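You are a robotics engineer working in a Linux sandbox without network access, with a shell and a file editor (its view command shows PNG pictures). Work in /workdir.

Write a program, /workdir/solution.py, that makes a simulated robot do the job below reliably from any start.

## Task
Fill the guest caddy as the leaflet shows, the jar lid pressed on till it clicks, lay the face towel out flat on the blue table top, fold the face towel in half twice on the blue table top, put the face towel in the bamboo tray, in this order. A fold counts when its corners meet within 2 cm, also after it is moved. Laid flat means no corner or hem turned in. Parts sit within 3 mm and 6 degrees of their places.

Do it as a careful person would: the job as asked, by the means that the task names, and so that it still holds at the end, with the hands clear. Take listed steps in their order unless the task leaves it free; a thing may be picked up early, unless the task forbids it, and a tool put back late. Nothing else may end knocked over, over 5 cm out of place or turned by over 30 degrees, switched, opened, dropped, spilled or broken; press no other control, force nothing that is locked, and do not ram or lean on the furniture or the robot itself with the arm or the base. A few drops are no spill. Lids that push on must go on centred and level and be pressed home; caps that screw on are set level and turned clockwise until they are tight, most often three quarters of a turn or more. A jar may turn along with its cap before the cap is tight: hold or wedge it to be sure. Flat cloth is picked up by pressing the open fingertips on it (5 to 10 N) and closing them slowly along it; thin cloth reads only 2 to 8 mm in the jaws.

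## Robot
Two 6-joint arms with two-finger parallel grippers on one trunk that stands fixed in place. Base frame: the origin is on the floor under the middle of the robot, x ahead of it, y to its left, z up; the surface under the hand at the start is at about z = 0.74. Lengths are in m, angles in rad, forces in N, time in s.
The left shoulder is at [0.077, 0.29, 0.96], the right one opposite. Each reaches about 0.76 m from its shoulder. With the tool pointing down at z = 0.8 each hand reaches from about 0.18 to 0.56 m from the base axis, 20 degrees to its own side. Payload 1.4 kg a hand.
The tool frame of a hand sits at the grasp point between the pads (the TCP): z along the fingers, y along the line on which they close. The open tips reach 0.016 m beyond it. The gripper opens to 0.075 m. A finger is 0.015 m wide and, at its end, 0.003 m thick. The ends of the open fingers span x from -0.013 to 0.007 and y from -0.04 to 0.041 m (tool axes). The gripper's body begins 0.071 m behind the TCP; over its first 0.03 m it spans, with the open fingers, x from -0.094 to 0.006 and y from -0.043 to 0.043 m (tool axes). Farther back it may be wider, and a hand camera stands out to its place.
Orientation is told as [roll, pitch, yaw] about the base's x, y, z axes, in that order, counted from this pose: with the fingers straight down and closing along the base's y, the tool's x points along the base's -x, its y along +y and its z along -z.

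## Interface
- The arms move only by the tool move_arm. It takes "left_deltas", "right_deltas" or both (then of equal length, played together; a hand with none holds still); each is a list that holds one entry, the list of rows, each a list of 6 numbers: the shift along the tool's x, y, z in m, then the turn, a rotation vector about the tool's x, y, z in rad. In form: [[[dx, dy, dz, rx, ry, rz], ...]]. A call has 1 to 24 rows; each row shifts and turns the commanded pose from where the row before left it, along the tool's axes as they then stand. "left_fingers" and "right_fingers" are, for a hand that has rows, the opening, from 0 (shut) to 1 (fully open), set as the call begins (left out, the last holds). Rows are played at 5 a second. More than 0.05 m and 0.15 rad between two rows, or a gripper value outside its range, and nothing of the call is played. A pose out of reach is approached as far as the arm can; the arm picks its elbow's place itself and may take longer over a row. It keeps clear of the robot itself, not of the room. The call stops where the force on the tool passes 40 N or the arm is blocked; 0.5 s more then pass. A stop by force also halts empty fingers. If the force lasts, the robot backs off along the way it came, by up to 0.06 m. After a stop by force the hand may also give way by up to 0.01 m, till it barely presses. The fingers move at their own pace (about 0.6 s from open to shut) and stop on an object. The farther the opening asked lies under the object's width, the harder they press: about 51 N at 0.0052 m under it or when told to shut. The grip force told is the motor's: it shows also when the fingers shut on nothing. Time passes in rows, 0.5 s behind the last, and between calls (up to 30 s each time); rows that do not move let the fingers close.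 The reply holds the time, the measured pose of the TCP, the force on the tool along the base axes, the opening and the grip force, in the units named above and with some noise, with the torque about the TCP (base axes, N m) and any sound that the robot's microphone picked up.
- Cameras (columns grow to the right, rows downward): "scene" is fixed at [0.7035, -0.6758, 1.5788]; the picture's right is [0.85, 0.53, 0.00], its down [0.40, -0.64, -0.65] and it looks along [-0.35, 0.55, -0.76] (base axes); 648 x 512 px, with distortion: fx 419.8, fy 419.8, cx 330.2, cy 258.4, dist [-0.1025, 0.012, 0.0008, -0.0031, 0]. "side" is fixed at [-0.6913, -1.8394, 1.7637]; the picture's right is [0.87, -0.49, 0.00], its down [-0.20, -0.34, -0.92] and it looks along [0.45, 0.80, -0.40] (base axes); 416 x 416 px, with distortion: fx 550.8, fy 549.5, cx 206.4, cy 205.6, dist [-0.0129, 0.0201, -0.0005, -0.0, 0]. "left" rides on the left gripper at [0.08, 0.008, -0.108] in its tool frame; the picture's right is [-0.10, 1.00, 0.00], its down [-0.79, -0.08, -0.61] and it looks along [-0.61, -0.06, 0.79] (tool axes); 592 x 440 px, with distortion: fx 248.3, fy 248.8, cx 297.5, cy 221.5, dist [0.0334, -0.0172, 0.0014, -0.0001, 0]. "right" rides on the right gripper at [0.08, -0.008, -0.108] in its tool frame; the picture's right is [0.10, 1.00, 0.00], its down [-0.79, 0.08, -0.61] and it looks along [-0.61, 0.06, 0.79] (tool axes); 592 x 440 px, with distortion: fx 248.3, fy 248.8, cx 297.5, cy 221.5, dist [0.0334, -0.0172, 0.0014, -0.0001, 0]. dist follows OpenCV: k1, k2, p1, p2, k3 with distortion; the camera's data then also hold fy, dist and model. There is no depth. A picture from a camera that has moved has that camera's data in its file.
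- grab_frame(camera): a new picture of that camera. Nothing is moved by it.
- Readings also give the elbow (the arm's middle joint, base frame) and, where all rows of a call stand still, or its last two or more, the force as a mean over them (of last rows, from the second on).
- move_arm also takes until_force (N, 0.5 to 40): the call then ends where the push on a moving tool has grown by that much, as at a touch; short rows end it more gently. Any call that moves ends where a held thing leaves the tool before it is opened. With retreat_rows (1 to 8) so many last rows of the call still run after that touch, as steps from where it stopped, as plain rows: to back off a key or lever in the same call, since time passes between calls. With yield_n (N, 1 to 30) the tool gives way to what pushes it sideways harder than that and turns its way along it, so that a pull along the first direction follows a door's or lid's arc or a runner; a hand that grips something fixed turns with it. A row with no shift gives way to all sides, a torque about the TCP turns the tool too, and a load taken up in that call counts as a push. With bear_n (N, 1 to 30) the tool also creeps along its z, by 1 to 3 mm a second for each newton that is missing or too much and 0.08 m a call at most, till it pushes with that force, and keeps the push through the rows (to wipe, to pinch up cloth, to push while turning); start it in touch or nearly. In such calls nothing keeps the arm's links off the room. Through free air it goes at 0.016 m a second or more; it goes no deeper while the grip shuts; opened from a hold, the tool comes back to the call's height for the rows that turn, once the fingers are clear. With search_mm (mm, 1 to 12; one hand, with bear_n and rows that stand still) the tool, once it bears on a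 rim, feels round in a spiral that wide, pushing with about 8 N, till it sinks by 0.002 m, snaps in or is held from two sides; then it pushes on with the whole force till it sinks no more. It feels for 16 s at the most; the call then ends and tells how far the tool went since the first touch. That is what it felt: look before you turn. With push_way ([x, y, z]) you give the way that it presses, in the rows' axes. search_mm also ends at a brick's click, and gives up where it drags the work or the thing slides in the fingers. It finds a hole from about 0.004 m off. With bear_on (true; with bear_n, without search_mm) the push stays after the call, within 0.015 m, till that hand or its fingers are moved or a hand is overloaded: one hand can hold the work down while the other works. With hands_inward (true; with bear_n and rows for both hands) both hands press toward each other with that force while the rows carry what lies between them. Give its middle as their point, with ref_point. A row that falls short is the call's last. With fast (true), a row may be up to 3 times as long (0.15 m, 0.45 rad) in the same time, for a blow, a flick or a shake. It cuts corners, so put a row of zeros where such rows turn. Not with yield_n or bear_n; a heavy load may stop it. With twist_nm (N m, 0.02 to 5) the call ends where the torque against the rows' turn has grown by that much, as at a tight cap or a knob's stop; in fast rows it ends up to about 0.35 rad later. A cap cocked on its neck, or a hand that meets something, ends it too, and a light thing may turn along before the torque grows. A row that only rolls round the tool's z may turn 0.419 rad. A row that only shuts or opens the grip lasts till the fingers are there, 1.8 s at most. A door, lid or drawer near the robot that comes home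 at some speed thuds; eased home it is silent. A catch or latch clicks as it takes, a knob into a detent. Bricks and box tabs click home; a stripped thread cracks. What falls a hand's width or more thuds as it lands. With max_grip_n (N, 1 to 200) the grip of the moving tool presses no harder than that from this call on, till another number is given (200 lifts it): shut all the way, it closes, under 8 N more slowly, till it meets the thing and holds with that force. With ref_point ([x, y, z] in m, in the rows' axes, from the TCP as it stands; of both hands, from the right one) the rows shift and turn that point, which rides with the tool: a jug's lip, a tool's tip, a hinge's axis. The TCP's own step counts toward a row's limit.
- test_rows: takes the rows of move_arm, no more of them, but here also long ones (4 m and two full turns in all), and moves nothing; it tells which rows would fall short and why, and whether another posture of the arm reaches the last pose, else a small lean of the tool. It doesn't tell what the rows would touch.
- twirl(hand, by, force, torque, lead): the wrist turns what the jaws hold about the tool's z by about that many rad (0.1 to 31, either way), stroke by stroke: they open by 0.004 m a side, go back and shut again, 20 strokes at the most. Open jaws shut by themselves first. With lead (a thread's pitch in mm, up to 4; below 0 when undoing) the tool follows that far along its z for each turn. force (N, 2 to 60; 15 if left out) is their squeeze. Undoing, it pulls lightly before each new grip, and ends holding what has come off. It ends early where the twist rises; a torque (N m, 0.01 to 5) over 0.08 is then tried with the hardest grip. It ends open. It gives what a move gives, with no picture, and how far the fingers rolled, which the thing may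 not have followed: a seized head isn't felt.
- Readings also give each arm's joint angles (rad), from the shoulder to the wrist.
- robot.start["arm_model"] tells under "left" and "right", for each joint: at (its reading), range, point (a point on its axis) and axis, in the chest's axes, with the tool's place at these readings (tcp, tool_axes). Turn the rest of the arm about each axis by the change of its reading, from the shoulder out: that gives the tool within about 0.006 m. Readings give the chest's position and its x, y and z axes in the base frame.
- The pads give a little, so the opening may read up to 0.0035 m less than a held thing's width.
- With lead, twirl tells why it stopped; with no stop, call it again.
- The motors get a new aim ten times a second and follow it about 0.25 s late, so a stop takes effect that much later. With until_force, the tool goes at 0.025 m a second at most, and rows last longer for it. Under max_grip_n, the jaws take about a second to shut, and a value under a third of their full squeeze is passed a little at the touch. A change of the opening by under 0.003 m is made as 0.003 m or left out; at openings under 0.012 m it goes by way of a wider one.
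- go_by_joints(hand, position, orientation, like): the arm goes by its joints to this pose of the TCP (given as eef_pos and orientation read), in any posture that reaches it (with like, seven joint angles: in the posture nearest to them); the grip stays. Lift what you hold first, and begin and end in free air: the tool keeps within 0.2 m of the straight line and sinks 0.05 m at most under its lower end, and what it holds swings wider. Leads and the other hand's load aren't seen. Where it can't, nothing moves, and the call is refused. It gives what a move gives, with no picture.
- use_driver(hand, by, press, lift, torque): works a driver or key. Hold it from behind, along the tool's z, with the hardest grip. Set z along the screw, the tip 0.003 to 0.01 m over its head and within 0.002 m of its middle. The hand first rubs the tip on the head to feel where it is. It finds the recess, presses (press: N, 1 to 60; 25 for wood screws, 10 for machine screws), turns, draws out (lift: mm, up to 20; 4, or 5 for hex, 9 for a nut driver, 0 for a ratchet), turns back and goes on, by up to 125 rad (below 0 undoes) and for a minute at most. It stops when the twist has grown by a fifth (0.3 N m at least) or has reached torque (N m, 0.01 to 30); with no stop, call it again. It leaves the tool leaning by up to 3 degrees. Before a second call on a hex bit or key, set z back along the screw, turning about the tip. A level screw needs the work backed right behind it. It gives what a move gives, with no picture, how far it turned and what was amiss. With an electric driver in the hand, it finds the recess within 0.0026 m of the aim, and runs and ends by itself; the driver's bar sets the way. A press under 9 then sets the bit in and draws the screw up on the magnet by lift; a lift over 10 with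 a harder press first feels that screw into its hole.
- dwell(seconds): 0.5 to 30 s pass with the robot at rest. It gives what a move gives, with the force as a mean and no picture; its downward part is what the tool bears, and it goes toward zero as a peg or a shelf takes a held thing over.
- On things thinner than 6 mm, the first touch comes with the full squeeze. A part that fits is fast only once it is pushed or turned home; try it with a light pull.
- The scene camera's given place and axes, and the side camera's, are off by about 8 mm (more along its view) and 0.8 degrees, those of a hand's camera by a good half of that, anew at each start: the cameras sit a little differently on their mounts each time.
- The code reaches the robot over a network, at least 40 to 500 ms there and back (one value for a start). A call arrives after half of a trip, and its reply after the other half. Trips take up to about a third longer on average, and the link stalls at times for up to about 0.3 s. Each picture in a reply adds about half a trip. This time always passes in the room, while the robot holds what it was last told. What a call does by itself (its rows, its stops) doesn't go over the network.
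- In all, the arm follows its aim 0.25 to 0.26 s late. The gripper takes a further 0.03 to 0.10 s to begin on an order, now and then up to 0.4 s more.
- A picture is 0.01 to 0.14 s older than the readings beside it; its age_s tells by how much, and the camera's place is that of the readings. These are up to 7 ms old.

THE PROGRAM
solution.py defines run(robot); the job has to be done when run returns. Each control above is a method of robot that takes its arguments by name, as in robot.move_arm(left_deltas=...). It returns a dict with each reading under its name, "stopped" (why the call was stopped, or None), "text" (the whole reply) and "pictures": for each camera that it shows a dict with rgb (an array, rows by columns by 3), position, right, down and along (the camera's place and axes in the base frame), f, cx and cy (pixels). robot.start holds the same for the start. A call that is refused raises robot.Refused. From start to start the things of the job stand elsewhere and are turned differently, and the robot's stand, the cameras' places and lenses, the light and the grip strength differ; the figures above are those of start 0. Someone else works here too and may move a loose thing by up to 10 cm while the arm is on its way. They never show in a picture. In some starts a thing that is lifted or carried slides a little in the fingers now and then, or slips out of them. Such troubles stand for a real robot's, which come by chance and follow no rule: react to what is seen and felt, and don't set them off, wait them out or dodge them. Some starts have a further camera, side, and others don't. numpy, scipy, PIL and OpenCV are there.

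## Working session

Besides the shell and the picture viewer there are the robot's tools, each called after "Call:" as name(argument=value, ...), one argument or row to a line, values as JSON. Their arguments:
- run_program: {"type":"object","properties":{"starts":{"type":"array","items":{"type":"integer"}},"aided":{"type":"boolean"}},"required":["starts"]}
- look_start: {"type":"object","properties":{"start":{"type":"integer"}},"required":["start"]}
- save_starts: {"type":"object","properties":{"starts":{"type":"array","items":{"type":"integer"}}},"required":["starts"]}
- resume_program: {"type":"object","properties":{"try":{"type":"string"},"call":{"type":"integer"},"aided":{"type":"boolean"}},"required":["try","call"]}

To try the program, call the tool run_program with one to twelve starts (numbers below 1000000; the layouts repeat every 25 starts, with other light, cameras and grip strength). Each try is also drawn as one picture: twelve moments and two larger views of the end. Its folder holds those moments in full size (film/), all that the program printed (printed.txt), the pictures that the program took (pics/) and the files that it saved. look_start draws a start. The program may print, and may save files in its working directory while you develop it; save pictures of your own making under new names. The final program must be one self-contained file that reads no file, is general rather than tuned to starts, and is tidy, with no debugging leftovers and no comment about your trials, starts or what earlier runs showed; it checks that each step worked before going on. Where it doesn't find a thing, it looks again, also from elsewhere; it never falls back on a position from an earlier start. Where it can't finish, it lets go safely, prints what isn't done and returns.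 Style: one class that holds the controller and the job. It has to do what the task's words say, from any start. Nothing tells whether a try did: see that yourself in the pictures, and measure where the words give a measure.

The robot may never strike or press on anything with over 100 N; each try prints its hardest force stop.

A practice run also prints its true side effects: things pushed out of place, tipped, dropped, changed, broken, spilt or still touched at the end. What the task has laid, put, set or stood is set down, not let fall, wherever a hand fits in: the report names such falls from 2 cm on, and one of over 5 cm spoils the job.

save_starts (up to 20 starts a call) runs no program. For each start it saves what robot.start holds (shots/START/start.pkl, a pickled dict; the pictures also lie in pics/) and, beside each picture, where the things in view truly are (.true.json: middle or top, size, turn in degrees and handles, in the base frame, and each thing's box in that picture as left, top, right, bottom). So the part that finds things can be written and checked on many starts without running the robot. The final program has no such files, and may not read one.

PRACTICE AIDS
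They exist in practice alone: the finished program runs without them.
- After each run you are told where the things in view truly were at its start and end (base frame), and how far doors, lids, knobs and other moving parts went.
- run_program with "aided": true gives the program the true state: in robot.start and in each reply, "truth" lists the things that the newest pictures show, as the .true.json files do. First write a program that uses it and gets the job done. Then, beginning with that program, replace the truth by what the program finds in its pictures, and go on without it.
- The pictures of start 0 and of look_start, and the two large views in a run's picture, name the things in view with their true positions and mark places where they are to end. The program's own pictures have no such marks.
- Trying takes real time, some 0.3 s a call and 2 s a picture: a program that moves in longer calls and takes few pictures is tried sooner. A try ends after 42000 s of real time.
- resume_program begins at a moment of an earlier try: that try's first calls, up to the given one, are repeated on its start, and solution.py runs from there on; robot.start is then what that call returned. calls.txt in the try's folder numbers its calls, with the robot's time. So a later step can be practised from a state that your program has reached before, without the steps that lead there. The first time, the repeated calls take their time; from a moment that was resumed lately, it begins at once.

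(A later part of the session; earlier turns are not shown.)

```bash
cd /workdir/dev; cat tops.py; ls ../runs/088_start832 ../runs/088_start832/pics | head -20; ls ../runs/088_start832/pics | wc -l; cat ../runs/088_start832/pics/$(ls ../runs/088_start832/pics | grep json | sed -n 50p) | cut -c1-700; cd ../runs; for s in 825 826 828 834 837 839 842 843; do echo -n "$s: "; grep -v '^$' 088_start$s/printed.txt | sed -e 's/The towel is //' -e 's/, so it is spread out again.//' | cut -c1-40 | tr '\n' '|' | cut -c1-600; echo; done
```

```text
# tops.py RUNDIR first count cols yshift [minarea] [step]: top views of the high right-hand pictures of a clean run
import sys,glob,json,cv2,numpy as np
from lib import *
A=sys.argv+[None]*5
d='/workdir/runs/'+A[1]; first,count,cols=map(int,A[2:5]); least=float(A[6] or 0); st=float(A[7] or .003)
T={int(l.split()[0]):float(l.split()[1]) for l in open(d+'/calls.txt') if l[0].isdigit()}
fs=sorted((int(f.split('/')[-1].split('_')[0]),f) for f in glob.glob(d+'/pics/*t.json'))
G=np.moveaxis(np.mgrid[0.74:0.24:-st,0.06:-0.48:-st],0,-1)+eval(A[5]); ims=[]; last=-99
for n,f in fs:
    if n<first: continue
    j=json.load(open(f))
    if j['position'][2]<0.96: continue
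    if n-last<3: continue

    j['rgb']=cv2.imread(f[:-4]+'png'); v=make_view(j)
    im=sample(v.rgb,project(v,np.insert(G,2,.744,-1))).astype(np.uint8)
    if ((im[...,2]>100)&(im[...,0]<.4*im[...,2])).sum()*st*st<least: continue
    last=n; ims.append(cv2.putText(im,'%d %ds'%(n,T.get(n,0)),(2,12),0,.42,(0,0,255),1))
    if len(ims)==count: break
while len(ims)%cols: ims.append(ims[0]*0)
cv2.imwrite('/workdir/view/a.png',np.vstack([np.hstack(ims[i:i+cols]) for i in range(0,len(ims),cols)]))
../runs/088_start832:
calls.txt
film
film.png
pics
printed.txt
solution.py

../runs/088_start832/pics:
000_left.json
000_left.png
000_right.json
000_right.png
000_scene.json
000_scene.png
000_side.json
000_side.png
002_left.json
002_left.png
003_right.json
1000
{"position": [0.2541, -0.4035, 0.9191], "right": [-0.9636, 0.2656, 0.0289], "down": [0.2244, 0.7456, 0.6274], "along": [0.1451, 0.6111, -0.7782], "f": 248.3, "cx": 297.5, "cy": 221.5, "fy": 248.8, "dist": [0.0334, -0.0172, 0.0014, -0.0001, 0], "model": "radial", "age_s": 0.094}
825: laid flat.|folded once.|folded twice.|not neatly in the tray|laid flat.|folded once.|folded twice.|not neatly in the tray|laid flat.|folded once.|folded twice.|in the tray.|The job is done.|

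826: laid flat.|not neatly folded once|laid flat.|folded once.|not neatly folded twice|laid flat.|folded once.|folded twice.|in the tray.|The job is done.|

828: Towel: the towel is not where it was see|laid flat.|folded once.|not neatly folded twice|laid flat.|folded once.|folded twice.|in the tray.|The job is done.|

834: laid flat.|folded once.|folded twice.|in the tray.|The job is done.|

837: Towel: the towel is not where it was see|laid flat.|folded once.|not neatly folded twice|laid flat.|folded once.|folded twice.|in the tray.|The job is done.|

839: Towel: stopped in row 19 (right hand): t|laid flat.|folded once.|not neatly folded twice|laid flat.|folded once.|not neatly folded twice|Towel: the towel is not where it was see|Towel: the left hand cannot reach [ 0.56|laid flat.|folded once.|folded twice.|in the tray.|The job is done.|

842: laid flat.|Towel: missed the towel|laid flat.|not neatly folded once|laid flat.|folded once.|folded twice.|in the tray.|The job is done.|

843: Caddy: the fingers have no room to let g|laid flat.|not neatly folded once|laid flat.|folded once.|not neatly folded twice|laid flat.|folded once.|not neatly folded twice|laid flat.|folded once.|folded twice.|in the tray.|The job is done.|
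```

```bash
cd /workdir/dev; cat > trays.py <<'EOF'
# trays.py starts...: top views of the tray area in right-hand pictures where the towel is in it
import sys,glob,json,cv2,numpy as np
from lib import *
L={0:(.58,-.07),1:(.63,-.12),2:(.63,-.02),3:(.53,.03),4:(.58,.03),5:(.68,-.02),6:(.58,.03),7:(.58,-.17),8:(.58,-.12),9:(.58,-.02),10:(.58,-.02),11:(.63,-.07),13:(.63,-.07),12:(.58,.03),14:(.63,-.17),15:(.53,.03),16:(.53,.03),17:(.53,-.07),18:(.53,-.12),23:(.53,-.12),19:(.68,-.17),20:(.53,-.02),21:(.63,.03),22:(.68,-.12),24:(.68,-.12)}
ims=[]; st=.0012
for r in sys.argv[1:]:
    d='/workdir/runs/'+r; s=int(r.split('start')[1]); tx,ty=L[s%25]
    fs=sorted((int(f.split('/')[-1].split('_')[0]),f) for f in glob.glob(d+'/pics/*right.json'))
    G=np.moveaxis(np.mgrid[0.14:-0.14:-st,0.14:-0.14:-st],0,-1)+[tx-.175,ty-.35]; last=-99; got=[]
    for n,f in fs:
        j=json.load(open(f)); j['rgb']=cv2.imread(f[:-4]+'png'); v=make_view(j)
        px=project(v,np.insert(G,2,.756,-1))
        im=sample(v.rgb,px).astype(np.uint8)
        ok=(px[...,0]>0)&(px[...,0]<591)&(px[...,1]>0)&(px[...,1]<439)
        y=((im[...,2]>90)&(im[...,0]<.42*im[...,2])&ok)
        if y[45:-45,45:-45].mean()<.62 or y.mean()>.5: continue
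        got.append((n,round(j['position'][2],2)))
        if j['position'][2]>.95 and n-last>25:
            last=n; ims.append(cv2.putText(im,'%d %d'%(s,n),(2,12),0,.45,(0,0,255),1))
    print(s,got)
cols=6
while len(ims)%cols: ims.append(ims[0]*0)
cv2.imwrite('/workdir/view/a.png',np.vstack([np.hstack(ims[i:i+cols]) for i in range(0,len(ims),cols)]))
EOF
time python trays.py 088_start825 088_start832 088_start847 088_start844 088_start830 088_start834
```

```text
825 [(336, 1.05), (494, 1.05), (645, 1.06)]
832 [(422, 1.1), (428, 0.92), (549, 1.1), (1067, 1.1), (1371, 1.1), (1385, 0.93), (1993, 1.1), (2339, 1.1), (2345, 0.93), (2354, 0.93), (2523, 1.1)]
847 [(386, 1.05), (389, 0.91), (391, 0.92), (1654, 1.05), (3490, 1.05), (3496, 0.93)]
844 [(417, 1.05), (3077, 1.06), (3085, 0.91)]
830 [(2053, 1.11), (2059, 0.92), (3363, 1.11), (3370, 0.92)]
834 [(284, 1.12)]
real	0m19.776s
user	0m18.786s
sys	0m0.534s
```

View /workdir/view/a.png

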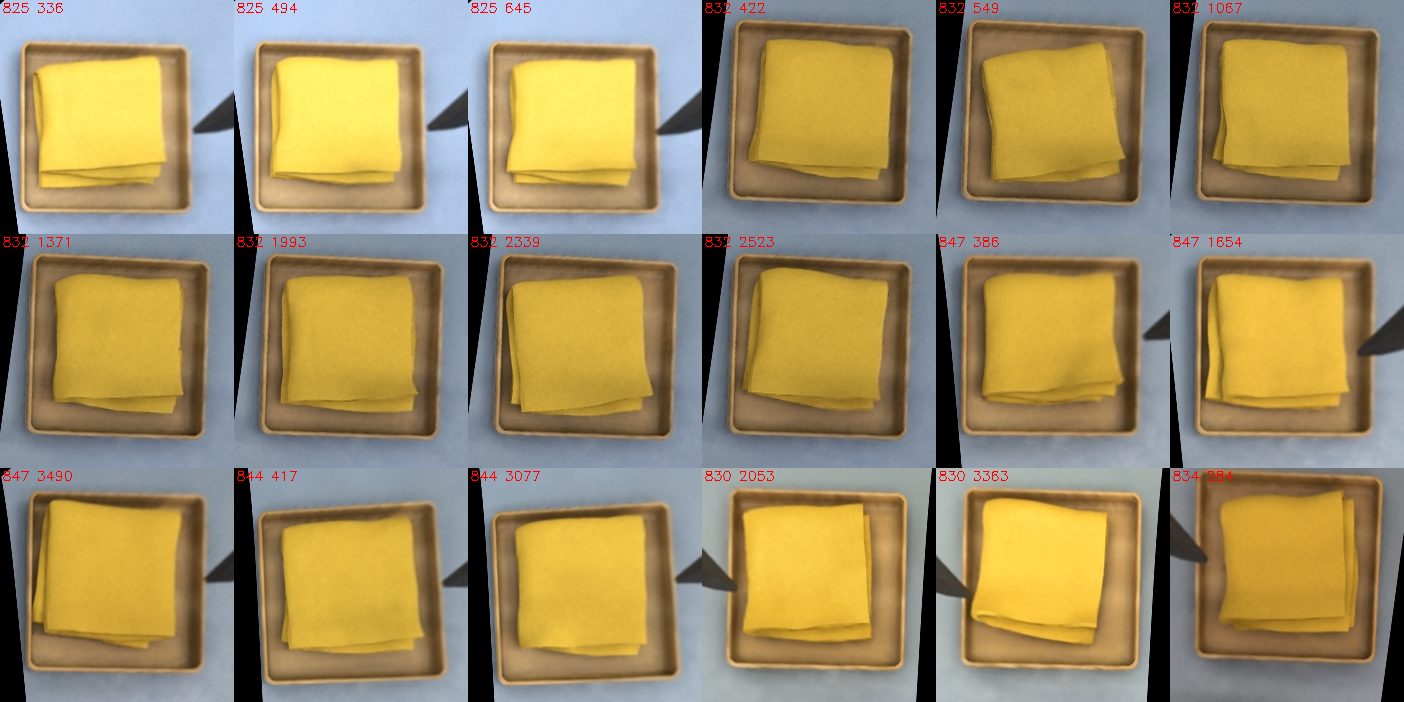

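Call:
save_starts(
  starts=[825,826,828,830,832,834,837,839,842,843,844,847],
)

```text
shots/825: start.pkl, pics/000_scene.true.json, pics/000_right.true.json, pics/000_left.true.json, pics/000_side.true.json
shots/826: start.pkl, pics/000_scene.true.json, pics/000_right.true.json, pics/000_left.true.json, pics/000_side.true.json
shots/828: start.pkl, pics/000_scene.true.json, pics/000_right.true.json, pics/000_left.true.json, pics/000_side.true.json
shots/830: start.pkl, pics/000_scene.true.json, pics/000_right.true.json, pics/000_left.true.json, pics/000_side.true.json
shots/832: start.pkl, pics/000_scene.true.json, pics/000_right.true.json, pics/000_left.true.json, pics/000_side.true.json
shots/834: start.pkl, pics/000_scene.true.json, pics/000_right.true.json, pics/000_left.true.json, pics/000_side.true.json
shots/837: start.pkl, pics/000_scene.true.json, pics/000_right.true.json, pics/000_left.true.json, pics/000_side.true.json
shots/839: start.pkl, pics/000_scene.true.json, pics/000_right.true.json, pics/000_left.true.json, pics/000_side.true.json
shots/842: start.pkl, pics/000_scene.true.json, pics/000_right.true.json, pics/000_left.true.json, pics/000_side.true.json
shots/843: start.pkl, pics/000_scene.true.json, pics/000_right.true.json, pics/000_left.true.json, pics/000_side.true.json
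shots/844: start.pkl, pics/000_scene.true.json, pics/000_right.true.json, pics/000_left.true.json, pics/000_side.true.json
shots/847: start.pkl, pics/000_scene.true.json, pics/000_right.true.json, pics/000_left.true.json, pics/000_side.true.json
```

```bash
cd /workdir/dev; cat lib.py | head -30; cat g14.py; cat ../src/60_find.py; sed -n 1,60p ../src/30_vision.py
```

```text
import glob,sys,pickle,json,os,time
sys.path.insert(0,'/workdir/dev')
open('/tmp/all.py','w').write(''.join(open(_f).read() for _f in sorted(glob.glob('/workdir/src/*.py'))))
exec(compile(open('/tmp/all.py').read(),'/tmp/all.py','exec'))
from cam import load, truth
from montage import montage
np.set_printoptions(precision=2,suppress=True,linewidth=200)
NAMES={'soap dish':'dish','guest soap':'soap','balm jar':'jar','jar lid':'lid','lotion bottle':'bottle','tooth mug':'mug','guest caddy':'caddy','bamboo tray':'tray','leaflet':'leaflet'}
def rpy(o): return Rotation.from_euler('xyz',o).as_matrix()@DOWN
def bgr(v): return np.ascontiguousarray(np.clip(v['rgb'] if isinstance(v,dict) else v.rgb,0,255).astype(np.uint8)[...,::-1])
def true_pose(t):
    return np.array([t['centre'][0],t['centre'][1],t['foot_top_z'][0]]),yawed(np.radians(t['yaw']+90))
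def big(v,s=3): return cv2.resize(bgr(v),None,fx=s,fy=s,interpolation=cv2.INTER_CUBIC)
def dots(o,uv,s=3,col=(0,0,255),r=1):
    for a in np.reshape(uv,(-1,2)):
        if np.abs(a).max()<5000: cv2.circle(o,tuple(((a+0.5)*s-0.5).round().astype(int).tolist()),r,col,-1)

def log(*a): print(*a)
def run_log(r):
    D=pickle.load(open(glob.glob(f'/workdir/runs/{r}/log.pkl')[0],'rb'))
    for n,kw,rr in D['calls']:
        for p in (rr.get('pictures') or {}).values(): p['rgb']=cv2.imdecode(p['rgb'],1)
    return D
class Fake:
    def __init__(s,start): s.start=start
    def grab_frame(s,camera): return s.r
    def dwell(s,seconds): return s.reading
def replay(r,upto=None):
    "yields (call number, job, view, reply) for each hand picture"
    D=run_log(r); rb=Fake(D['start']); J=GuestCaddyJob(rb)
import sys,numpy as np
from g4 import ROWS
R=[r for r in ROWS if 'L' in r]
print(len(R))
for s in sorted(set(r['slant'] for r in R)):
    q=[r for r in R if r['slant']==s]; a=np.array([r['R']+r['L'] for r in q])
    print('slant',s,len(q),'median R',np.median(a[:,:2],0),'L',np.median(a[:,2:],0),'f2 ok',sum(r['f2'][0]<=20 for r in q if 'f2' in r),'/',sum('f2' in r for r in q))
for lo,hi in ((-30,-5),(-5,-2),(-2,1),(1,3),(3,5),(5,8),(8,30)):
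    q=[r for r in R if lo<=r['L'][1]<hi]; w=sorted(r['f2'][0] for r in q if 'f2' in r)
    print(lo,hi,len(q),sum(x<=20 for x in w),'/',len(w),w)

    # ------------------------------------------------------------------------ finding things

    def survey(self, hands, shift=0.0):
        """Pictures from the hands' lookouts, or from beside them."""
        views = []
        for lookouts in zip(*(LOOKOUTS[hand] for hand in hands)):
            self.travel({hand: self.lifted(hand, (at([x + 0.4 * shift, y - SIDE[hand] * shift], 0.99),
                                                  tool_axes(yaw + 4 * shift, pitch)), 0.0)
                         for hand, (x, y, yaw, pitch) in zip(hands, lookouts)},
                        None if self.held else OPENING)
            views += [self.look(hand) for hand in hands]
        for view in views:
            self.place_camera(view)
        return views

    def see_room(self, views):
        """Finds the table's front edge and the leaflet."""
        table, _ = plan_map(views, [colour_mask(view, ["table"]) for view in views], TABLE)
        white, _ = plan_map(views, [colour_mask(view, ["white"]) for view in views], TABLE)
        beyond, _ = plan_map(views, [view.light < -0.45 for view in views], TABLE)
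        ahead = PLAN[..., 0] - self.things["caddy"].p[0]
        front = straight_edge(beyond * (ahead < -0.1), table)
        leaflet = straight_edge(table * (ahead > 0.0), white)
        if front is not None:
            self.table_front = front[:, 0].max()
        if leaflet is not None:
            self.leaflet = leaflet_solid(leaflet, table)

    def level(self, name, xy, tilt=0.0):
        """The height of what a part at this place rests on."""
        seat, caddy = self.seat(name), solid_of("caddy", self.things["caddy"])
        if (not tilt and norm(xy[:2] - seat.p[:2]) < 0.007
                and set(HOLDS[name].bed) <= {"caddy", *self.seated}):
            return seat.p[2]
        return TABLE + 2 * caddy.half[2] * (gaps(at(xy, TABLE + 0.01)[None], [caddy])[0] < 0)

    def appearance(self, view, name, z):
        """The shape that a part shows as it stands at a level, and the mask of what hides it."""
        if z != self.seat(name).p[2]:
            return name, self.covered(view, name)
        return "sunken " * (name != "lid") + name, self.covered(view, name, *HOLDS[name].bed)

    def see_part(self, views, name, near=None):
        """Finds a part, anywhere or near a place; tells if it did.  After a mishap it may lie on
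        its side."""
        def allowed(x, y):
            point = np.array([[x, y, TABLE + 0.01]])
            return (self.near_edge() < x < self.things["caddy"].p[0] + 0.2 and -0.3 < y < 0.68
                    and gaps(point, self.solids(*SHAPES)).min() > 0.0
                    and (near is None or norm(point[0, :2] - near[:2]) < 0.16))

        def seeds(view, z, tilt):
            if z == seat.p[2]:
                return [(*seat.p[:2], yaw_of(seat.axes))]
            return [seed for seed in blob_seeds(view, name, self.covered(view, name), allowed, z, tilt)
                    if z == TABLE or self.level(name, np.array(seed)) > TABLE]

        def best_near(view, poses, z, tilt):
            looks, hidden = self.appearance(view, name, z)
            return locate(view, looks, poses, hidden, z, tilt)

        best, seat = Record(score=0.55), self.seat(name)
        stances = [(z, 0.0) for z in (TABLE, TABLE + SHAPES["caddy"].size[2], seat.p[2])]
        for z, tilt in stances + FALLEN * (self.had_mishap and name in TOPPLES):
            found = []
            for view in views:
                thing = best_near(view, seeds(view, z, tilt), z, tilt)
                if (thing and thing.score > 0.4
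                        and all(norm(thing.p - other.p) > 0.01 for other in found)
                        and (0.0 < tilt < 1.5 or self.level(name, thing.seed, tilt) == z)):
                    found.append(thing)
            for thing in found:
                again = [best_near(view, [thing.seed], z, tilt) for view in views]
                scores = [a.score if norm(a.p - thing.p) < 0.02 else 0.0 for a in again if a]
                thing.score = np.mean(sorted(scores)[-2:]) - 0.03 * bool(tilt)
                if thing.score > best.score:
                    best = self.things[name] = thing
        return best.score > 0.55

    def fit_standing(self, view, name, tilt=0.004, height=0.0007):
        """The fit of a part whose tilt and height are so uncertain."""
        thing, turn = self.things[name], 0.1 if SHAPES[name].period else 1e-4
        spread = np.diag([tilt, tilt, turn, 0.004, 0.004, height]) ** 2
        looks, hidden = self.appearance(view, name, thing.p[2])
        return fit_closely(view, looks, thing.p, thing.axes, spread, hidden)

    def fit_part(self, view, name, least=0.4):
        """Sharpens a part's place by its outline in a near view; tells if it fits.  After a mishap
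        it may ride on an edge."""
        thing = self.things[name]
        if lies(name, thing):
            return self.fit_fallen(view, name, least)
        fit = self.fit_standing(view, name)
        if fit.share < 0.6 and self.had_mishap:
            leaning = self.fit_standing(view, name, 0.2, 0.004)
            if leaning.share > 0.7 and tilt_of(leaning.axes) > 0.1:
                self.things[name] = as_fitted(name, leaning)
                return True
        if fit.share > least:
            self.things[name] = Record(p=at(fit.p, thing.p[2]), axes=yawed(fit.twist[2]) @ thing.axes)
        return fit.share > least

    def fit_fallen(self, view, name, least):
        """Like fit_part; it also finds how far the part leans, and which end is its top."""
        thing, length = self.things[name], SHAPES[name].size[2]
        flat = thing.p[2] < TABLE + SHAPES[name].size[0] + 0.006 and tilt_of(thing.axes) > 1.47
        if flat:
            thing = posed(name, (*(thing.p + length / 2 * thing.axes[:, 2])[:2], yaw_of(thing.axes)),
                          TABLE, np.pi / 2)
        tilt, height = (0.02, 0.001) if flat else (0.15, 0.004)
        spread = np.diag([tilt, tilt, 0.15, 0.005, 0.005, height]) ** 2
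        starts = [(thing.p, thing.axes),
                  (thing.p + length * thing.axes[:, 2], thing.axes * [-1, 1, -1])]
        fit = max((fit_closely(view, name, *start, spread, self.covered(view, name))
                   for start in starts[:1 + (tilt_of(thing.axes) > 1.3)]), key=lambda fit: fit.count)
        if fit.share > least:
            self.things[name] = as_fitted(name, fit)
        return fit.share > least

    def find(self, names, hands=("left",)):
        """Looks for things from ever new places till all are found, and for other lost parts."""
        for shift in (0.0, 0.05, -0.05):
            views = self.survey(hands, shift)
            yellow, _ = plan_map(views, [colour_mask(view, ["towel"]) for view in views], CLOTH)
            self.cloth = PLAN[::10, ::10][yellow[::10, ::10] > 0.35]
            if "caddy" in self.things:
                if self.leaflet is None or self.table_front is None:
                    self.see_room(views)
                for name in SEATS:
                    if name not in self.things:
                        self.see_part(views, name)
            if all(name in self.things for name in names):
                return
        raise Trouble("cannot find the " + ", ".join(n for n in names if n not in self.things))


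# ---------------------------------------------------------------------------- pictures

def make_view(picture):
    """A picture with its lens and its camera's place; axes holds right, down and along as rows."""
    axes = np.array([picture["right"], picture["down"], picture["along"]], float)
    matrix = np.array([[picture["f"], 0.0, picture["cx"]],
                       [0.0, picture.get("fy", picture["f"]), picture["cy"]], [0.0, 0.0, 1.0]])
    return Record(rgb=np.asarray(picture["rgb"], np.float32), matrix=matrix,
                  dist=np.array(picture.get("dist", np.zeros(5)), float),
                  place=np.array(picture["position"], float), axes=rot(rotvec(axes)), masks={})


def project(view, points):
    local = (points - view.place) @ view.axes.T
    depth = np.maximum(local[..., 2], norm(local[..., :2]) / 8 + 1e-6)
    x, y = local[..., 0] / depth, local[..., 1] / depth
    k1, k2, p1, p2, k3 = view.dist
    r2 = np.minimum(x * x + y * y, 2.6)
    radial = 1 + r2 * (k1 + r2 * (k2 + r2 * k3))
    xy = np.stack([x * radial + 2 * p1 * x * y + p2 * (r2 + 2 * x * x),
                   y * radial + 2 * p2 * x * y + p1 * (r2 + 2 * y * y)], -1)
    return xy * np.diag(view.matrix)[:2] + view.matrix[:2, 2]


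def on_plane(view, pixels, z):
    """Where the rays through the pixels meet the level z."""
    xy = cv2.undistortPoints(np.array(pixels, float).reshape(-1, 1, 2), view.matrix, view.dist)
    rays = np.column_stack([xy[:, 0], np.ones(len(xy))]) @ view.axes
    return view.place + rays * ((z - view.place[2]) / np.minimum(rays[:, 2:], -1e-3))


def sample(image, pixels, outside=0.0):
    """The image at the given places, an array of shape (n, 2) or (n, m, 2)."""
    pixels = np.asarray(pixels, np.float32)
    grid = pixels.reshape(len(pixels), -1, 2)
    values = cv2.remap(image, grid[..., 0], grid[..., 1], cv2.INTER_LINEAR,
                       borderMode=cv2.BORDER_CONSTANT, borderValue=(outside,) * 3)
    return values.reshape(pixels.shape[:-1] + image.shape[2:])


def in_picture(view, pixels, border=3):
    size = np.array(view.rgb.shape[1::-1])
    return ((pixels >= border) & (pixels < size - border)).all(-1)


def glare(view):
    """The share of the picture's upper half that is overexposed."""
    return (view.rgb[:len(view.rgb) // 2, :, 1] > 250).mean()


def table_colour(view):
    """The colour of the table top in this picture, or None where too little of it shows."""
    grid = np.mgrid[0.3:0.6:0.006, -0.45:0.5:0.006].reshape(2, -1).T
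    pixels = project(view, np.column_stack([grid, np.full(len(grid), TABLE)]))
    pixels = pixels[in_picture(view, pixels) & (sample(view.own, pixels) == 0)]
    if len(pixels) < 300:
        return None
    colours = sample(cv2.blur(view.rgb, (3, 3)), pixels) + 4
```

```bash
cd /workdir/dev; cat > rp.py <<'EOF'
# rp.py RUN...: recalibrates the pictures of clean runs; saves the views' places
import sys,glob,json,cv2,pickle,numpy as np
from lib import *
def pics(r): return sorted((int(f.split('/')[-1].split('_')[0]),f) for f in glob.glob('/workdir/runs/'+r+'/pics/*t.json') if '000_' not in f)
def pic(f):
    j=json.load(open(f)); j['rgb']=cv2.imread(f[:-4]+'png')[...,::-1].copy(); return j
def job(r):
    s=r.split('start')[1]; rb=Fake(pickle.load(open(f'/workdir/shots/{s}/start.pkl','rb'))); J=GuestCaddyJob(rb); J.reading=dict(J.reading); return J,rb
def feed(J,rb,f,opening=.075):
    hand=f.split('_')[-1][:-5]; j=pic(f); v=make_view(j); place,axes=J.cameras[hand]
    tool=v.axes.T@axes; p=v.place-tool@place; arm=J.arms[hand]
    q=reach(arm,p,tool,-0.05)[0]; full=np.array(J.reading[hand+'_joint angles'],float); full[arm.used]=q
    J.reading.update({hand+'_eef_pos':p,hand+'_orientation':Rotation.from_matrix(tool@DOWN.T).as_euler('xyz'),hand+'_joint angles':full,hand+'_opening':opening})
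    rb.r={'pictures':{hand:j}}; rb.reading=J.reading
    return J.look(hand)
def view_of(rec):
    v=make_view(pic(rec['f'])); v.hand=rec['hand']; v.place,v.axes,v.tcp,v.tool=rec['place'],rec['axes'],rec['tcp'],rec['tool']
    balance(v,rec['table']); v.own=hand_mask(v,.075); return v
if __name__=='__main__':
  cv2.setNumThreads(1)
  for r in sys.argv[1:]:
    J,rb=job(r); out=[]; t0=time.time()
    for i,(n,f) in enumerate(pics(r)):
        if i>=8: J.fingers_seen|={'left','right'}
        v=feed(J,rb,f)
        out.append(dict(n=n,f=f,hand=v.hand,place=v.place,axes=v.axes,tcp=v.tcp,tool=v.tool,table=J.table[v.hand].copy(),lm=v.landmarks,tray=J.things.get('tray') and (J.things['tray'].p,J.things['tray'].axes)))
    pickle.dump(out,open(f'/tmp/rp_{r}.pkl','wb')); print(r,len(out),round(time.time()-t0),J.things['tray'].p,flush=True)
EOF
export OMP_NUM_THREADS=1 OPENBLAS_NUM_THREADS=1
(python rp.py 088_start825 088_start832 088_start844 088_start826 088_start828 088_start834 088_start837 > /tmp/rp1.txt 2>&1 &) ; timeout 500 python rp.py 088_start847 088_start830 088_start839 088_start842 088_start843 2>&1 | tail; cat /tmp/rp1.txt
```

```text
088_start847 720 49 [ 0.5  -0.47  0.74]
088_start830 636 39 [ 0.5  -0.37  0.74]
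088_start839 151 10 [ 0.45 -0.52  0.74]
088_start842 105 7 [ 0.35 -0.42  0.74]
088_start843 152 10 [ 0.35 -0.47  0.74]
088_start825 131 8 [ 0.4  -0.42  0.74]
088_start832 496 28 [ 0.4  -0.52  0.74]
088_start844 683 47 [ 0.5  -0.52  0.74]
088_start826 117 9 [ 0.45 -0.47  0.74]
088_start828 96 7 [ 0.35 -0.32  0.74]
088_start834 64 5 [ 0.41 -0.37  0.74]
088_start837 98 7 [ 0.4  -0.32  0.74]
```

```bash
cd /workdir/dev; cat > rq.py <<'EOF'
# rq.py RUN...: gate values of all high looks of folded towels
from rp import *
def why(cloth,lie):
    s=quadrangle(cloth)
    if s is None: return 'noquad',None
    extra=s.sides-np.tile(lie.sides,2)
    long=np.array([lie.long if i in lie.free or (i+1)%4 in lie.free else FLAT.long for i in range(4)])
    rg=[raggedness(cloth,s.corners,i) for i in lie.free]
    bad=''.join(c for c,b in zip('vMmSLR',(cloth.seen.mean()<.9,s.misfit>lie.stray,s.missing.max()>1.2*lie.stray,extra.min()<-lie.short,(extra-long).max()>0,any(r>m for r,m in zip(rg,lie.free.values())))) if b)
    return '%-4s mis%3.0f miss %s extra %s rag %s'%(bad or 'ok',s.misfit*1e3,np.round(s.missing*1e3).astype(int),np.round(extra*1e3).astype(int),np.round(np.array(rg)*1e3).astype(int)),s
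def looks(r):
    R=pickle.load(open(f'/tmp/rp_{r}.pkl','rb')); 
    for i,a in enumerate(R):
        if a['hand']=='right' and a['place'][2]>.96 and i>8:
            g=[a]
            if i+1<len(R) and R[i+1]['hand']=='left' and R[i+1]['place'][2]>.96 and R[i+1]['n']-a['n']<7: g.append(R[i+1])
            yield i,g,R
if __name__=='__main__':
  cv2.setNumThreads(1); out=[]
  for r in sys.argv[1:]:
    for i,g,R in looks(r):
        vs=[view_of(a) for a in g]; c=cloth_outline(vs[:1],CLOTH+.008)
        if c is None or c.seen.mean()<.9: continue
        s=quadrangle(c)
        if s is None or s.misfit>.03: continue
        tp=g[0]['tray'][0]; intray=norm(c.middle-tp[:2])<.05
        lie=STORED if intray else QUARTER if c.area<.03 else HALF if .036<c.area<.05 and s.sides[0]>.26 else None
        if lie is None or (lie is not HALF and s.sides.max()>.19): continue
        w1=why(cloth_outline(vs[:1],lie.level),lie)[0]; c2=cloth_outline(vs,lie.level)
        nxt=[a for a in R[i+len(g):i+len(g)+2] if a['n']-g[-1]['n']<10]
        print(r[-3:],g[0]['n'],lie.words[-5:],len(g),w1 if len(g)==1 else w1[:4]+'| '+why(c2,lie)[0],[(a['n'],round(a['place'][2],2)) for a in nxt][:1],flush=True)
        out.append((r,i,len(g),lie.words))
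  pickle.dump(out,open('/tmp/rq_%s.pkl'%sys.argv[1],'wb'))
EOF
export OMP_NUM_THREADS=1 OPENBLAS_NUM_THREADS=1
(python rq.py 088_start825 088_start832 088_start844 088_start826 088_start828 088_start834 088_start837 > /tmp/rq1.txt 2>&1 &) ; timeout 500 python rq.py 088_start847 088_start830 088_start839 088_start842 088_start843 > /tmp/rq2.txt 2>&1; sleep 8; cat /tmp/rq1.txt /tmp/rq2.txt | sed 's/np.float64//' > /tmp/rq.txt;  grep tray /tmp/rq.txt; grep twice /tmp/rq.txt
```

```text
825 336  tray 2 R   | R    mis  8 miss [ 3 11  3  7] extra [ 5  1 13 -3] rag [23] [(343, (0.92))]
825 494  tray 1 R    mis  8 miss [ 2 11  3 10] extra [11  2  9 -3] rag [21] [(496, (0.93))]
825 645  tray 2 ok  | ok   mis  6 miss [7 8 2 7] extra [ 6  1  7 -5] rag [16] [(651, (0.92))]
832 422  tray 2 R   | LR   mis  9 miss [ 3 12  6  9] extra [14  5  6 -5] rag [22] [(428, (0.92))]
832 549  tray 2 R   | R    mis  6 miss [4 8 7 8] extra [ 6  5  4 -7] rag [19] [(555, (0.92))]
832 1067  tray 2 R   | R    mis 10 miss [ 9 14  6 10] extra [10  7  1 -3] rag [28] [(1073, (0.91))]
832 1371  tray 2 R   | R    mis  7 miss [ 7 11  6 10] extra [ 1  6  4 -5] rag [22] [(1379, (1.11))]
832 1993  tray 2 ok  | ok   mis  7 miss [ 2  8  8 10] extra [10  9  8 -7] rag [17] [(1999, (0.92))]
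832 2339  tray 2 R   | LR   mis 10 miss [12 13  6  9] extra [16 11  9 -6] rag [30] [(2345, (0.92))]
832 2523  tray 1 R    mis  9 miss [ 6  9  2 12] extra [12  3  8  0] rag [19] [(2525, (0.92))]
844 417  tray 2 R   | R    mis  9 miss [ 9 12  4 11] extra [13  6  4  0] rag [24] [(424, (0.88))]
844 3077  tray 2 LR  | LR   mis  9 miss [ 2 12  7 12] extra [ 0 19  5  0] rag [20] [(3083, (0.91))]
826 544  tray 2 L   | ok   mis  7 miss [8 8 8 9] extra [ 5 11  4 -6] rag [16] [(550, (0.93))]
828 454  tray 2 ok  | ok   mis  7 miss [2 6 9 8] extra [-1 11  4 -7] rag [9] [(460, (0.93))]
834 284  tray 2 ok  | ok   mis  6 miss [7 9 8 8] extra [ 6  3  2 -8] rag [14] [(290, (0.92))]
837 451  tray 2 ok  | ok   mis  6 miss [3 8 7 8] extra [ 1  5  2 -6] rag [12] [(458, (0.92))]
847 386  tray 1 LR   mis  7 miss [ 7 11  0  8] extra [18 -6  2  1] rag [25] [(389, (0.91))]
847 1654  tray 1 LR   mis  9 miss [ 6 13  2  9] extra [20  1 12 -1] rag [26] [(1656, (0.9))]
847 3490  tray 2 LR  | LR   mis 10 miss [12 13  1 15] extra [19  9 12  4] rag [29] [(3496, (0.93))]
830 2053  tray 2 L   | L    mis  8 miss [ 4  6 10 10] extra [ 1 15  2 -2] rag [10] [(2059, (0.92))]
830 3363  tray 2 ok  | ok   mis  7 miss [ 5  8  5 10] extra [0 7 0 2] rag [12] [(3370, (0.92))]
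839 669  tray 2 ok  | ok   mis  6 miss [3 7 6 7] extra [ 5  8  5 -8] rag [13] [(675, (0.92))]
842 498  tray 2 ok  | ok   mis  4 miss [4 5 5 4] extra [ 2 11  1 -9] rag [10] [(505, (0.93))]
843 733  tray 2 L   | ok   mis  5 miss [3 8 7 6] extra [ 5 12  1 -9] rag [15] [(738, (0.92))]
825 316 twice 1 ok   mis  4 miss [5 2 4 4] extra [-5  0  0 -1] rag [8] [(318, (0.93))]
825 320 twice 1 LR   mis  6 miss [8 3 7 3] extra [ 1  3 11  9] rag [17] [(322, (0.92))]
825 473 twice 1 ok   mis  4 miss [6 3 2 5] extra [-11  -4   5   1] rag [6] [(475, (0.93))]
825 477 twice 1 ok   mis  8 miss [11  6  4  3] extra [-3 -7  3 11] rag [8] [(479, (0.93))]
825 626 twice 1 ok   mis  5 miss [6 1 3 4] extra [-4 -4  0  0] rag [7] [(628, (0.93))]
825 630 twice 1 ok   mis  8 miss [11  2  1  3] extra [ 8 -5  1  8] rag [6] [(632, (0.92))]
832 261 twice 2 SLR | SLR  mis 12 miss [ 9  8  9 14] extra [-32  -6  33  12] rag [24] [(268, (0.92))]
832 401 twice 1 ok   mis  4 miss [4 3 4 6] extra [-13   7   7   3] rag [10] [(403, (0.92))]
832 405 twice 1 L    mis  4 miss [6 4 4 0] extra [ 4 10  6  6] rag [12] [(407, (0.92))]
832 530 twice 1 ok   mis  6 miss [5 1 1 8] extra [-8  0  5  2] rag [6] [(532, (0.92))]
832 534 twice 1 ok   mis  4 miss [5 3 5 6] extra [-3  0  6  6] rag [13] [(536, (0.92))]
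832 1043 twice 2 L   | ok   mis  5 miss [6 5 3 8] extra [-3  9  7  1] rag [7] [(1049, (0.92))]
832 1051 twice 1 L    mis  5 miss [4 2 6 0] extra [-4 11  4  3] rag [14] [(1053, (0.92))]
832 1198 twice 2 LR  | LR   mis 12 miss [ 8 10 12 12] extra [-5 -8 22 11] rag [30] [(1204, (0.92))]
832 1352 twice 1 ok   mis  5 miss [7 3 3 7] extra [-10  -8   9   3] rag [7] [(1354, (0.92))]
832 1356 twice 1 L    mis  7 miss [9 7 4 4] extra [ -2 -11  15   7] rag [14] [(1358, (0.92))]
832 1554 twice 2 L   | L    mis  9 miss [ 6  2  2 12] extra [-4  1 10  0] rag [9] [(1560, (0.92))]
832 1793 twice 2 LR  | L    mis 14 miss [ 8  9 11 12] extra [-14  -6  30   6] rag [15] [(1799, (0.92))]
832 1873 twice 1 ok   mis  4 miss [4 5 3 3] extra [-7  3  9  2] rag [13] [(1875, (0.92))]
832 1974 twice 1 ok   mis  6 miss [5 2 3 8] extra [-8  9  8  4] rag [6] [(1976, (0.92))]
832 1978 twice 1 L    mis  4 miss [5 3 1 4] extra [-3 10  4  4] rag [5] [(1980, (0.92))]
832 2320 twice 1 ok   mis  4 miss [5 4 4 1] extra [-7  7  4  3] rag [13] [(2322, (0.92))]
832 2324 twice 1 LR   mis  5 miss [4 3 5 1] extra [-6  8 17  9] rag [17] [(2326, (0.92))]
832 2500 twice 2 L   | L    mis  7 miss [ 6  6  5 11] extra [-5  3 10  4] rag [11] [(2506, (0.92))]
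832 2508 twice 1 R    mis  6 miss [8 6 4 5] extra [-2  6  8  4] rag [15] [(2510, (0.92))]
844 295 twice 1 ok   mis  5 miss [6 7 4 4] extra [-7 -2  9  0] rag [8] [(297, (0.92))]
844 398 twice 1 ok   mis  4 miss [4 2 5 4] extra [-10   6   6   1] rag [13] [(400, (0.92))]
844 797 twice 1 ok   mis  3 miss [5 1 0 5] extra [-11   1   7   5] rag [11] [(799, (0.92))]
844 1054 twice 2 LR  | SLR  mis 10 miss [ 8  5 10 11] extra [-23  -6  33   5] rag [15] [(1060, (0.92))]
844 2089 twice 2 MmSL| MmSLR mis 16 miss [15  9 22  6] extra [-37  18   0  34] rag [40] [(2095, (0.92))]
844 3059 twice 1 ok   mis  4 miss [6 5 0 3] extra [-15  -7   6   1] rag [7] [(3061, (0.93))]
826 415 twice 1 ok   mis  3 miss [3 2 2 5] extra [-9 -2 -1 -1] rag [7] [(417, (0.93))]
826 525 twice 1 ok   mis  6 miss [4 1 0 8] extra [-10  -1   2   2] rag [6] [(528, (0.93))]
826 530 twice 1 ok   mis  5 miss [6 6 4 6] extra [1 1 7 5] rag [11] [(532, (0.93))]
828 302 twice 1 ok   mis  5 miss [7 3 3 4] extra [-1  1  1  5] rag [6] [(305, (0.92))]
828 433 twice 1 ok   mis  6 miss [8 2 1 6] extra [-5 -4 -1  2] rag [4] [(435, (0.92))]
834 262 twice 1 ok   mis  7 miss [ 5  2  4 10] extra [-7 -9  6  2] rag [7] [(264, (0.92))]
834 266 twice 1 SL   mis  8 miss [6 3 2 5] extra [ -5 -22  14  14] rag [7] [(268, (0.92))]
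837 321 twice 1 ok   mis  6 miss [ 7  1  0 10] extra [ -8 -10   8   5] rag [4] [(323, (0.92))]
837 431 twice 1 ok   mis 10 miss [ 5 14  4  1] extra [-1  1  4  3] rag [8] [(433, (0.91))]
847 367 twice 1 ok   mis  4 miss [6 2 1 6] extra [-4 -1 -3 -2] rag [5] [(369, (0.92))]
847 767 twice 1 ok   mis  5 miss [4 4 6 7] extra [-6  3  1 -2] rag [14] [(769, (0.92))]
847 1093 twice 1 ok   mis  5 miss [4 2 7 3] extra [-8  5 -2  0] rag [13] [(1095, (0.93))]
847 1201 twice 2 L   | L    mis  5 miss [4 5 3 7] extra [-6 11 -2  0] rag [7] [(1208, (0.93))]
847 1448 twice 2 L   | ok   mis  5 miss [4 3 6 6] extra [-8  8 -1  2] rag [11] [(1454, (0.93))]
847 1630 twice 2 L   | ok   mis  4 miss [6 5 3 4] extra [-9  8 -1  4] rag [8] [(1636, (0.93))]
847 1638 twice 1 L    mis  8 miss [ 6 11  7  2] extra [-4 10  7  7] rag [13] [(1640, (0.91))]
847 3444 twice 2 R   | R    mis  6 miss [4 6 7 3] extra [-8  5 -1 -1] rag [18] [(3450, (0.93))]
847 3466 twice 2 R   | R    mis  9 miss [ 3  6 11  4] extra [-7  6  0  0] rag [24] [(3472, (0.93))]
830 307 twice 2 LR  | LR   mis 11 miss [ 8 11  9 12] extra [-11 -16  24  18] rag [26] [(314, (0.92))]
830 564 twice 2 L   | ok   mis  6 miss [9 1 2 7] extra [ -1 -10   7   1] rag [7] [(570, (0.92))]
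830 695 twice 2 R   | R    mis  9 miss [ 5  3 11  5] extra [-4  0  1  6] rag [21] [(702, (0.92))]
830 934 twice 1 ok   mis  4 miss [5 3 3 5] extra [-1 -3  7  7] rag [10] [(936, (0.92))]
830 1221 twice 2 LR  | R    mis  8 miss [ 6  7 10  7] extra [-6  4 -4  1] rag [22] [(1227, (0.92))]
830 1439 twice 2 L   | ok   mis  6 miss [5 3 2 9] extra [-1 -5  1  1] rag [6] [(1445, (0.92))]
830 1653 twice 1 ok   mis  4 miss [6 3 3 6] extra [3 0 7 6] rag [7] [(1655, (0.92))]
830 2030 twice 2 L   | ok   mis  4 miss [6 2 2 4] extra [-7  2  5  1] rag [6] [(2036, (0.93))]
830 2038 twice 1 ok   mis  4 miss [5 3 0 0] extra [-6  3  8  5] rag [6] [(2040, (0.91))]
830 2691 twice 2 L   | L    mis 12 miss [4 9 6 6] extra [-14  13   9  11] rag [8] [(2697, (0.92))]
830 2820 twice 2 L   | SL   mis  9 miss [10  5 10 10] extra [-20   1  22  11] rag [13] [(2826, (0.92))]
830 2963 twice 2 LR  | LR   mis 13 miss [ 6  5 16  9] extra [ 0 14 -4  5] rag [39] [(2969, (0.92))]
830 3126 twice 2 L   | LR   mis  6 miss [6 5 6 8] extra [-7  2 15  0] rag [15] [(3132, (0.93))]
830 3341 twice 2 LR  | ok   mis  5 miss [6 6 3 6] extra [-6  9  6  0] rag [7] [(3347, (0.93))]
830 3349 twice 1 LR   mis  5 miss [7 6 6 0] extra [-2 13 13  5] rag [25] [(3351, (0.9))]
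839 286 twice 2 SLR | SLR  mis 12 miss [ 7  1 13 10] extra [-36   5  30   3] rag [21] [(293, (0.92))]
839 389 twice 2 L   | L    mis  6 miss [ 5  0  2 10] extra [-8 -3 12  7] rag [6] [(396, (0.92))]
839 650 twice 1 ok   mis  5 miss [5 1 3 8] extra [-10   6   9   4] rag [7] [(652, (0.92))]
839 654 twice 1 ok   mis  4 miss [4 2 2 2] extra [1 5 3 3] rag [7] [(656, (0.92))]
842 475 twice 2 R   | ok   mis  4 miss [3 5 4 4] extra [-8 -4  8 -6] rag [12] [(481, (0.92))]
842 484 twice 1 L    mis  4 miss [5 3 4 1] extra [-7 -6 11  6] rag [9] [(486, (0.92))]
843 408 twice 2 L   | L    mis  6 miss [4 2 7 8] extra [-7 10  0  2] rag [11] [(415, (0.92))]
843 524 twice 2 R   | R    mis  7 miss [3 6 9 5] extra [-5 -4  3 -2] rag [16] [(530, (0.92))]
843 713 twice 1 ok   mis  4 miss [3 1 4 5] extra [-11  -2   6  -1] rag [8] [(715, (0.92))]
843 717 twice 1 ok   mis  4 miss [6 2 6 2] extra [-6  2  7  8] rag [13] [(719, (0.92))]
```

```bash
cd /workdir/dev; cat g11.py; echo ------; cat g12.py; echo -----; cat g4.py; ls -la /tmp/*.pkl | head -20; ls ../runs | sed 's/_start.*//' | uniq -c | tail -32 | tr '\n' ' '
```

```text
# gates against the truth: g11.py STEP RUNS
import re,glob,ast,sys,numpy as np
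rows=[]
for d in sorted(sum((glob.glob('/workdir/runs/%s_start*'%r) for r in sys.argv[2:]),[])):
    step=''; r=None
    for l in open(d+'/log.txt'):
        if m:=re.match(r'\[(\d+) \d+\] (\w+)\.end .*near (\[.*?\]) wide (\d+)',l): step=m[2]; w=int(m[4]) if step!='f1' else max(ast.literal_eval(m[3])); r=None
        if (m:=re.match(r'\[(\d+) \d+\] see_towel neat (\[.*?\]) .*sides (\[.*?\]) missing (\[.*?\]) misfit (\d+) rag (\[.*?\])',l)) and step==sys.argv[1] and r is None:
            r=dict(id=d.split('/')[-1].replace('start','')+':'+m[1],w=w,t=' '.join(m[i].replace(' ','').ljust(n) for i,n in ((3,18),(4,14),(5,3),(6,11),(2,6))),g=''); rows.append(r)
        if (m:=re.search(r'\] GAP \w* ?(\[.*?\])',l)) and r: r['g']=m[1]
for r in sorted(rows,key=lambda r:r['w']):
    if r['w']<29: print(r['id'].ljust(12),r['w'],r['t'],r['g'])
------
# g12.py RUN... : outcomes of lays by kind
import glob,re,sys,ast,numpy as np,collections
R=[]
for run in sys.argv[1:]:
  for d in sorted(glob.glob(f'/workdir/runs/{run}_start*')):
    try: L=open(d+'/log.txt').read().split('\n')
    except: continue
    for i,l in enumerate(L):
        m=re.match(r'\[(\d+) (\d+)\] LAY (.*)',l)
        if not m: continue
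        P=ast.literal_eval(m[3]); r=dict(run=d[-12:].replace('start',''),call=int(m[1]),P=P)
        for k in range(i-1,max(i-6,-1),-1):
            mm=re.match(r'\[\d+ \d+\] look (\[\[.*?\]\]) open ([\d.]+)',L[k])
            if mm: r['c0']=np.array(eval(mm[1])); r['o0']=float(mm[2]); break
        for k in range(i+1,min(i+25,len(L))):
            mm=re.match(r'\[\d+ \d+\] lay.p1 (\[\[.*?\]\]) open .* wide \d+ (\[.*?\]) (\[.*\])',L[k])
            if mm: r['c1']=np.array(eval(mm[1])); r['jaws']=eval(mm[2]); r['tips']=np.array(eval(mm[3]))
            mm=re.match(r'\[\d+ \d+\] lay.end (\[\[.*?\]\]) open ([\d.]+)',L[k])
            if mm: r['c2']=np.array(eval(mm[1])); r['o2']=float(mm[2])
            if 'TROUBLE' in L[k]: r['trouble']=L[k][-40:]
            mm=re.match(r'\[\d+ \d+\] see_towel neat \[(.*?)\].*',L[k])
            if mm:
                r['neat']='0' in mm[1]; r['see']=L[k]; r['next']=next((x for x in L[k+1:k+4] if 'STEP' in x or 'LAY' in x),''); break
        if 'c0' in r and 'c2' in r and 'neat' in r: R.append(r)
for r in R:
    t=np.array([r['P'][h][0] for h in ('left','right')]); D=np.linalg.norm(t[:,None]-r['c0'][:,:2],axis=2); j=D.argmin(1)
    r['true']=D.min(1).max()<35 and (j[0]-j[1])%2==1; r['j']=j
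    w=t[1]-t[0]; ah=np.array([-w[1],w[0]]); r['over']=int((r['c0'][:,:2].mean(0)-t.mean(0))@ah<0)
    r['side']=sum(abs(np.sin(r['P'][h][2][0]))<.5 for h in ('left','right')); r['f1']='STEP f1' in r['next']
    r['rot']=np.arctan2(ah[1],ah[0])
if __name__=='__main__':
    G=collections.defaultdict(list)
    for r in R: G[(bool(r['true']),r['over'],int(r['side']))].append(r)
    for k in sorted(G):
        g=G[k]; print('true %s over %d side-grips %d'%k,'n',len(g),'trouble',sum('trouble' in r for r in g),'open>=.95',sum(r['o2']>=.95 for r in g),'neat',sum(r['neat'] for r in g),'f1',sum(r['f1'] for r in g),'mean open %.2f -> %.2f'%(np.mean([r['o0'] for r in g]),np.mean([r['o2'] for r in g])))
-----
# cycles: variants and offsets (f ahead, o inward) after f1, f2 and in the tray
import re,glob,ast,sys,numpy as np
N=np.linalg.norm; ROWS=[]
def I(v): return np.round(v).astype(int).tolist()
for d in sorted(sum((glob.glob('/workdir/runs/%s_start*'%r) for r in sys.argv[1:]),[])):
    s=d.split('start')[-1]; c=None; r=None
    for l in open(d+'/log.txt'):
        m=re.match(r'\[(\d+) \d+\] (\S+) (\[\[.*?\]\]) open (\S+) .*wide (\d+) \[(.*?)\] (.*)',l)
        if 'VARIANT slant' in l or ('STEP f1' in l and (r is None or 'o' in r)):
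            r=dict(s=s,call=l[1:l.index(' ')],slant=l.split()[-1] if 'VARIANT' in l else '-'); ROWS.append(r)
        if 'STEP f1' in l:
            k=np.argsort(np.arctan2(*(c-c.mean(0))[:,1::-1].T)); o=np.roll(k,-np.argmin(c[k,:2]@[1,-1])); c0=c[o,:2]; r['o']=o[[1,2,3,0]]
            u0=c0[0]-c0[1]+c0[3]-c0[2]; u0/=N(u0); r['skew']=((c0[2]+c0[3]-c0[0]-c0[1])/2)@u0
        if r is None: 
            if m: c=np.array(ast.literal_eval(m[3]),float)
            continue
        for v in ('short','roll'):
            if 'VARIANT '+v in l: r[v]=l.split()[-1]
        if '] GAP' in l: w=l.split(); r['g'+w[3]]=int(w[-3])
        if not m: continue
        c=np.array(ast.literal_eval(m[3]),float)
        if 'o' not in r: continue
        E=c[r['o']]
        if m[2]=='f1.p1':
            r['j1']=m[6].replace(' ',''); tips=np.array(ast.literal_eval(m[7]))[:,:2]; a0=np.array([u0[1],-u0[0]])
            if len(tips)==2: r['off']=I([(tips[0]-(c0[0]+c0[3])/2)@a0,(tips[1]-(c0[1]+c0[2])/2)@a0])
        if m[2]=='f1.end' and 'j1' in r:
            u=(E[2]+E[3]-E[0]-E[1])[:2]; u/=N(u); A=np.array([[u[1],-u[0]],u]); r['R']=I((E[1]-E[0])[:2]@A.T); r['L']=I((E[2]-E[3])[:2]@A.T)
        if m[2]=='f2.s1': r['j2']=m[6].split()[-1]
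        if m[2]=='tray.s1': r['j4']=m[6].split()[-1]
        if m[2]=='f2.end': r['f2']=(int(m[5]),I(((E[1:]-E[0])[:,:2]@A.T).T),I(E[:,2]-740))
        if m[2]=='tray.end': r['tr']=(int(m[5]),I(((E[1:]-E[0])[:,:2]@np.array([[0,-1],[1,0]]).T).T),I(E[:,2]-745))
if __name__=='__main__':
  for r in sorted(ROWS,key=lambda r:r['slant']):
    g=lambda k:str(r.get(k,'')).replace(' ','')
    print('%s@%-3s %s sk%3d off%-7s j%-7s R%-9s L%-9s'%(r['s'],r['call'],r['slant'],r.get('skew',0),g('off'),g('j1'),g('R'),g('L')),*(['|',g('short')[3:],'j'+g('j2'),g('f2'),'g'+g('gtable')] if 'f2' in r else []),*(['|',g('roll'),'j'+g('j4'),g('tr'),'g'+g('gtray')] if 'tr' in r else []))
-rw-r--r-- 1 agent agent  148159 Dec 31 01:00 /tmp/fric.pkl
-rw-r--r-- 1 agent agent 1661953 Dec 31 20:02 /tmp/lag.pkl
-rw-r--r-- 1 agent agent 1185881 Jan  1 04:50 /tmp/ridge.pkl
-rw-r--r-- 1 agent agent   71848 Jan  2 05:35 /tmp/rp_088_start825.pkl
-rw-r--r-- 1 agent agent   61982 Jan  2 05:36 /tmp/rp_088_start826.pkl
-rw-r--r-- 1 agent agent   52721 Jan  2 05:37 /tmp/rp_088_start828.pkl
-rw-r--r-- 1 agent agent  340805 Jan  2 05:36 /tmp/rp_088_start830.pkl
-rw-r--r-- 1 agent agent  267112 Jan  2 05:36 /tmp/rp_088_start832.pkl
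-rw-r--r-- 1 agent agent   34982 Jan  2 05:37 /tmp/rp_088_start834.pkl
-rw-r--r-- 1 agent agent   52266 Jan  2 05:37 /tmp/rp_088_start837.pkl
-rw-r--r-- 1 agent agent   82289 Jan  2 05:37 /tmp/rp_088_start839.pkl
-rw-r--r-- 1 agent agent   57270 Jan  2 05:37 /tmp/rp_088_start842.pkl
-rw-r--r-- 1 agent agent   81993 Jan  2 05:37 /tmp/rp_088_start843.pkl
-rw-r--r-- 1 agent agent  361631 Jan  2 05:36 /tmp/rp_088_start844.pkl
-rw-r--r-- 1 agent agent  374072 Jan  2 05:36 /tmp/rp_088_start847.pkl
-rw-r--r-- 1 agent agent    1242 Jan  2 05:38 /tmp/rq_088_start825.pkl
-rw-r--r-- 1 agent agent    1136 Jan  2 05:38 /tmp/rq_088_start847.pkl
     12 057       1 058       1 059       1 060       1 061       1 062       1 063       1 064       1 065       1 066       1 067       1 068       1 069       1 070       1 071       1 072       1 073       1 074      12 075      12 076       1 077       1 078      12 079      12 080      12 081       1 082       1 083       1 084       1 085       1 086       1 087      12 088 
```

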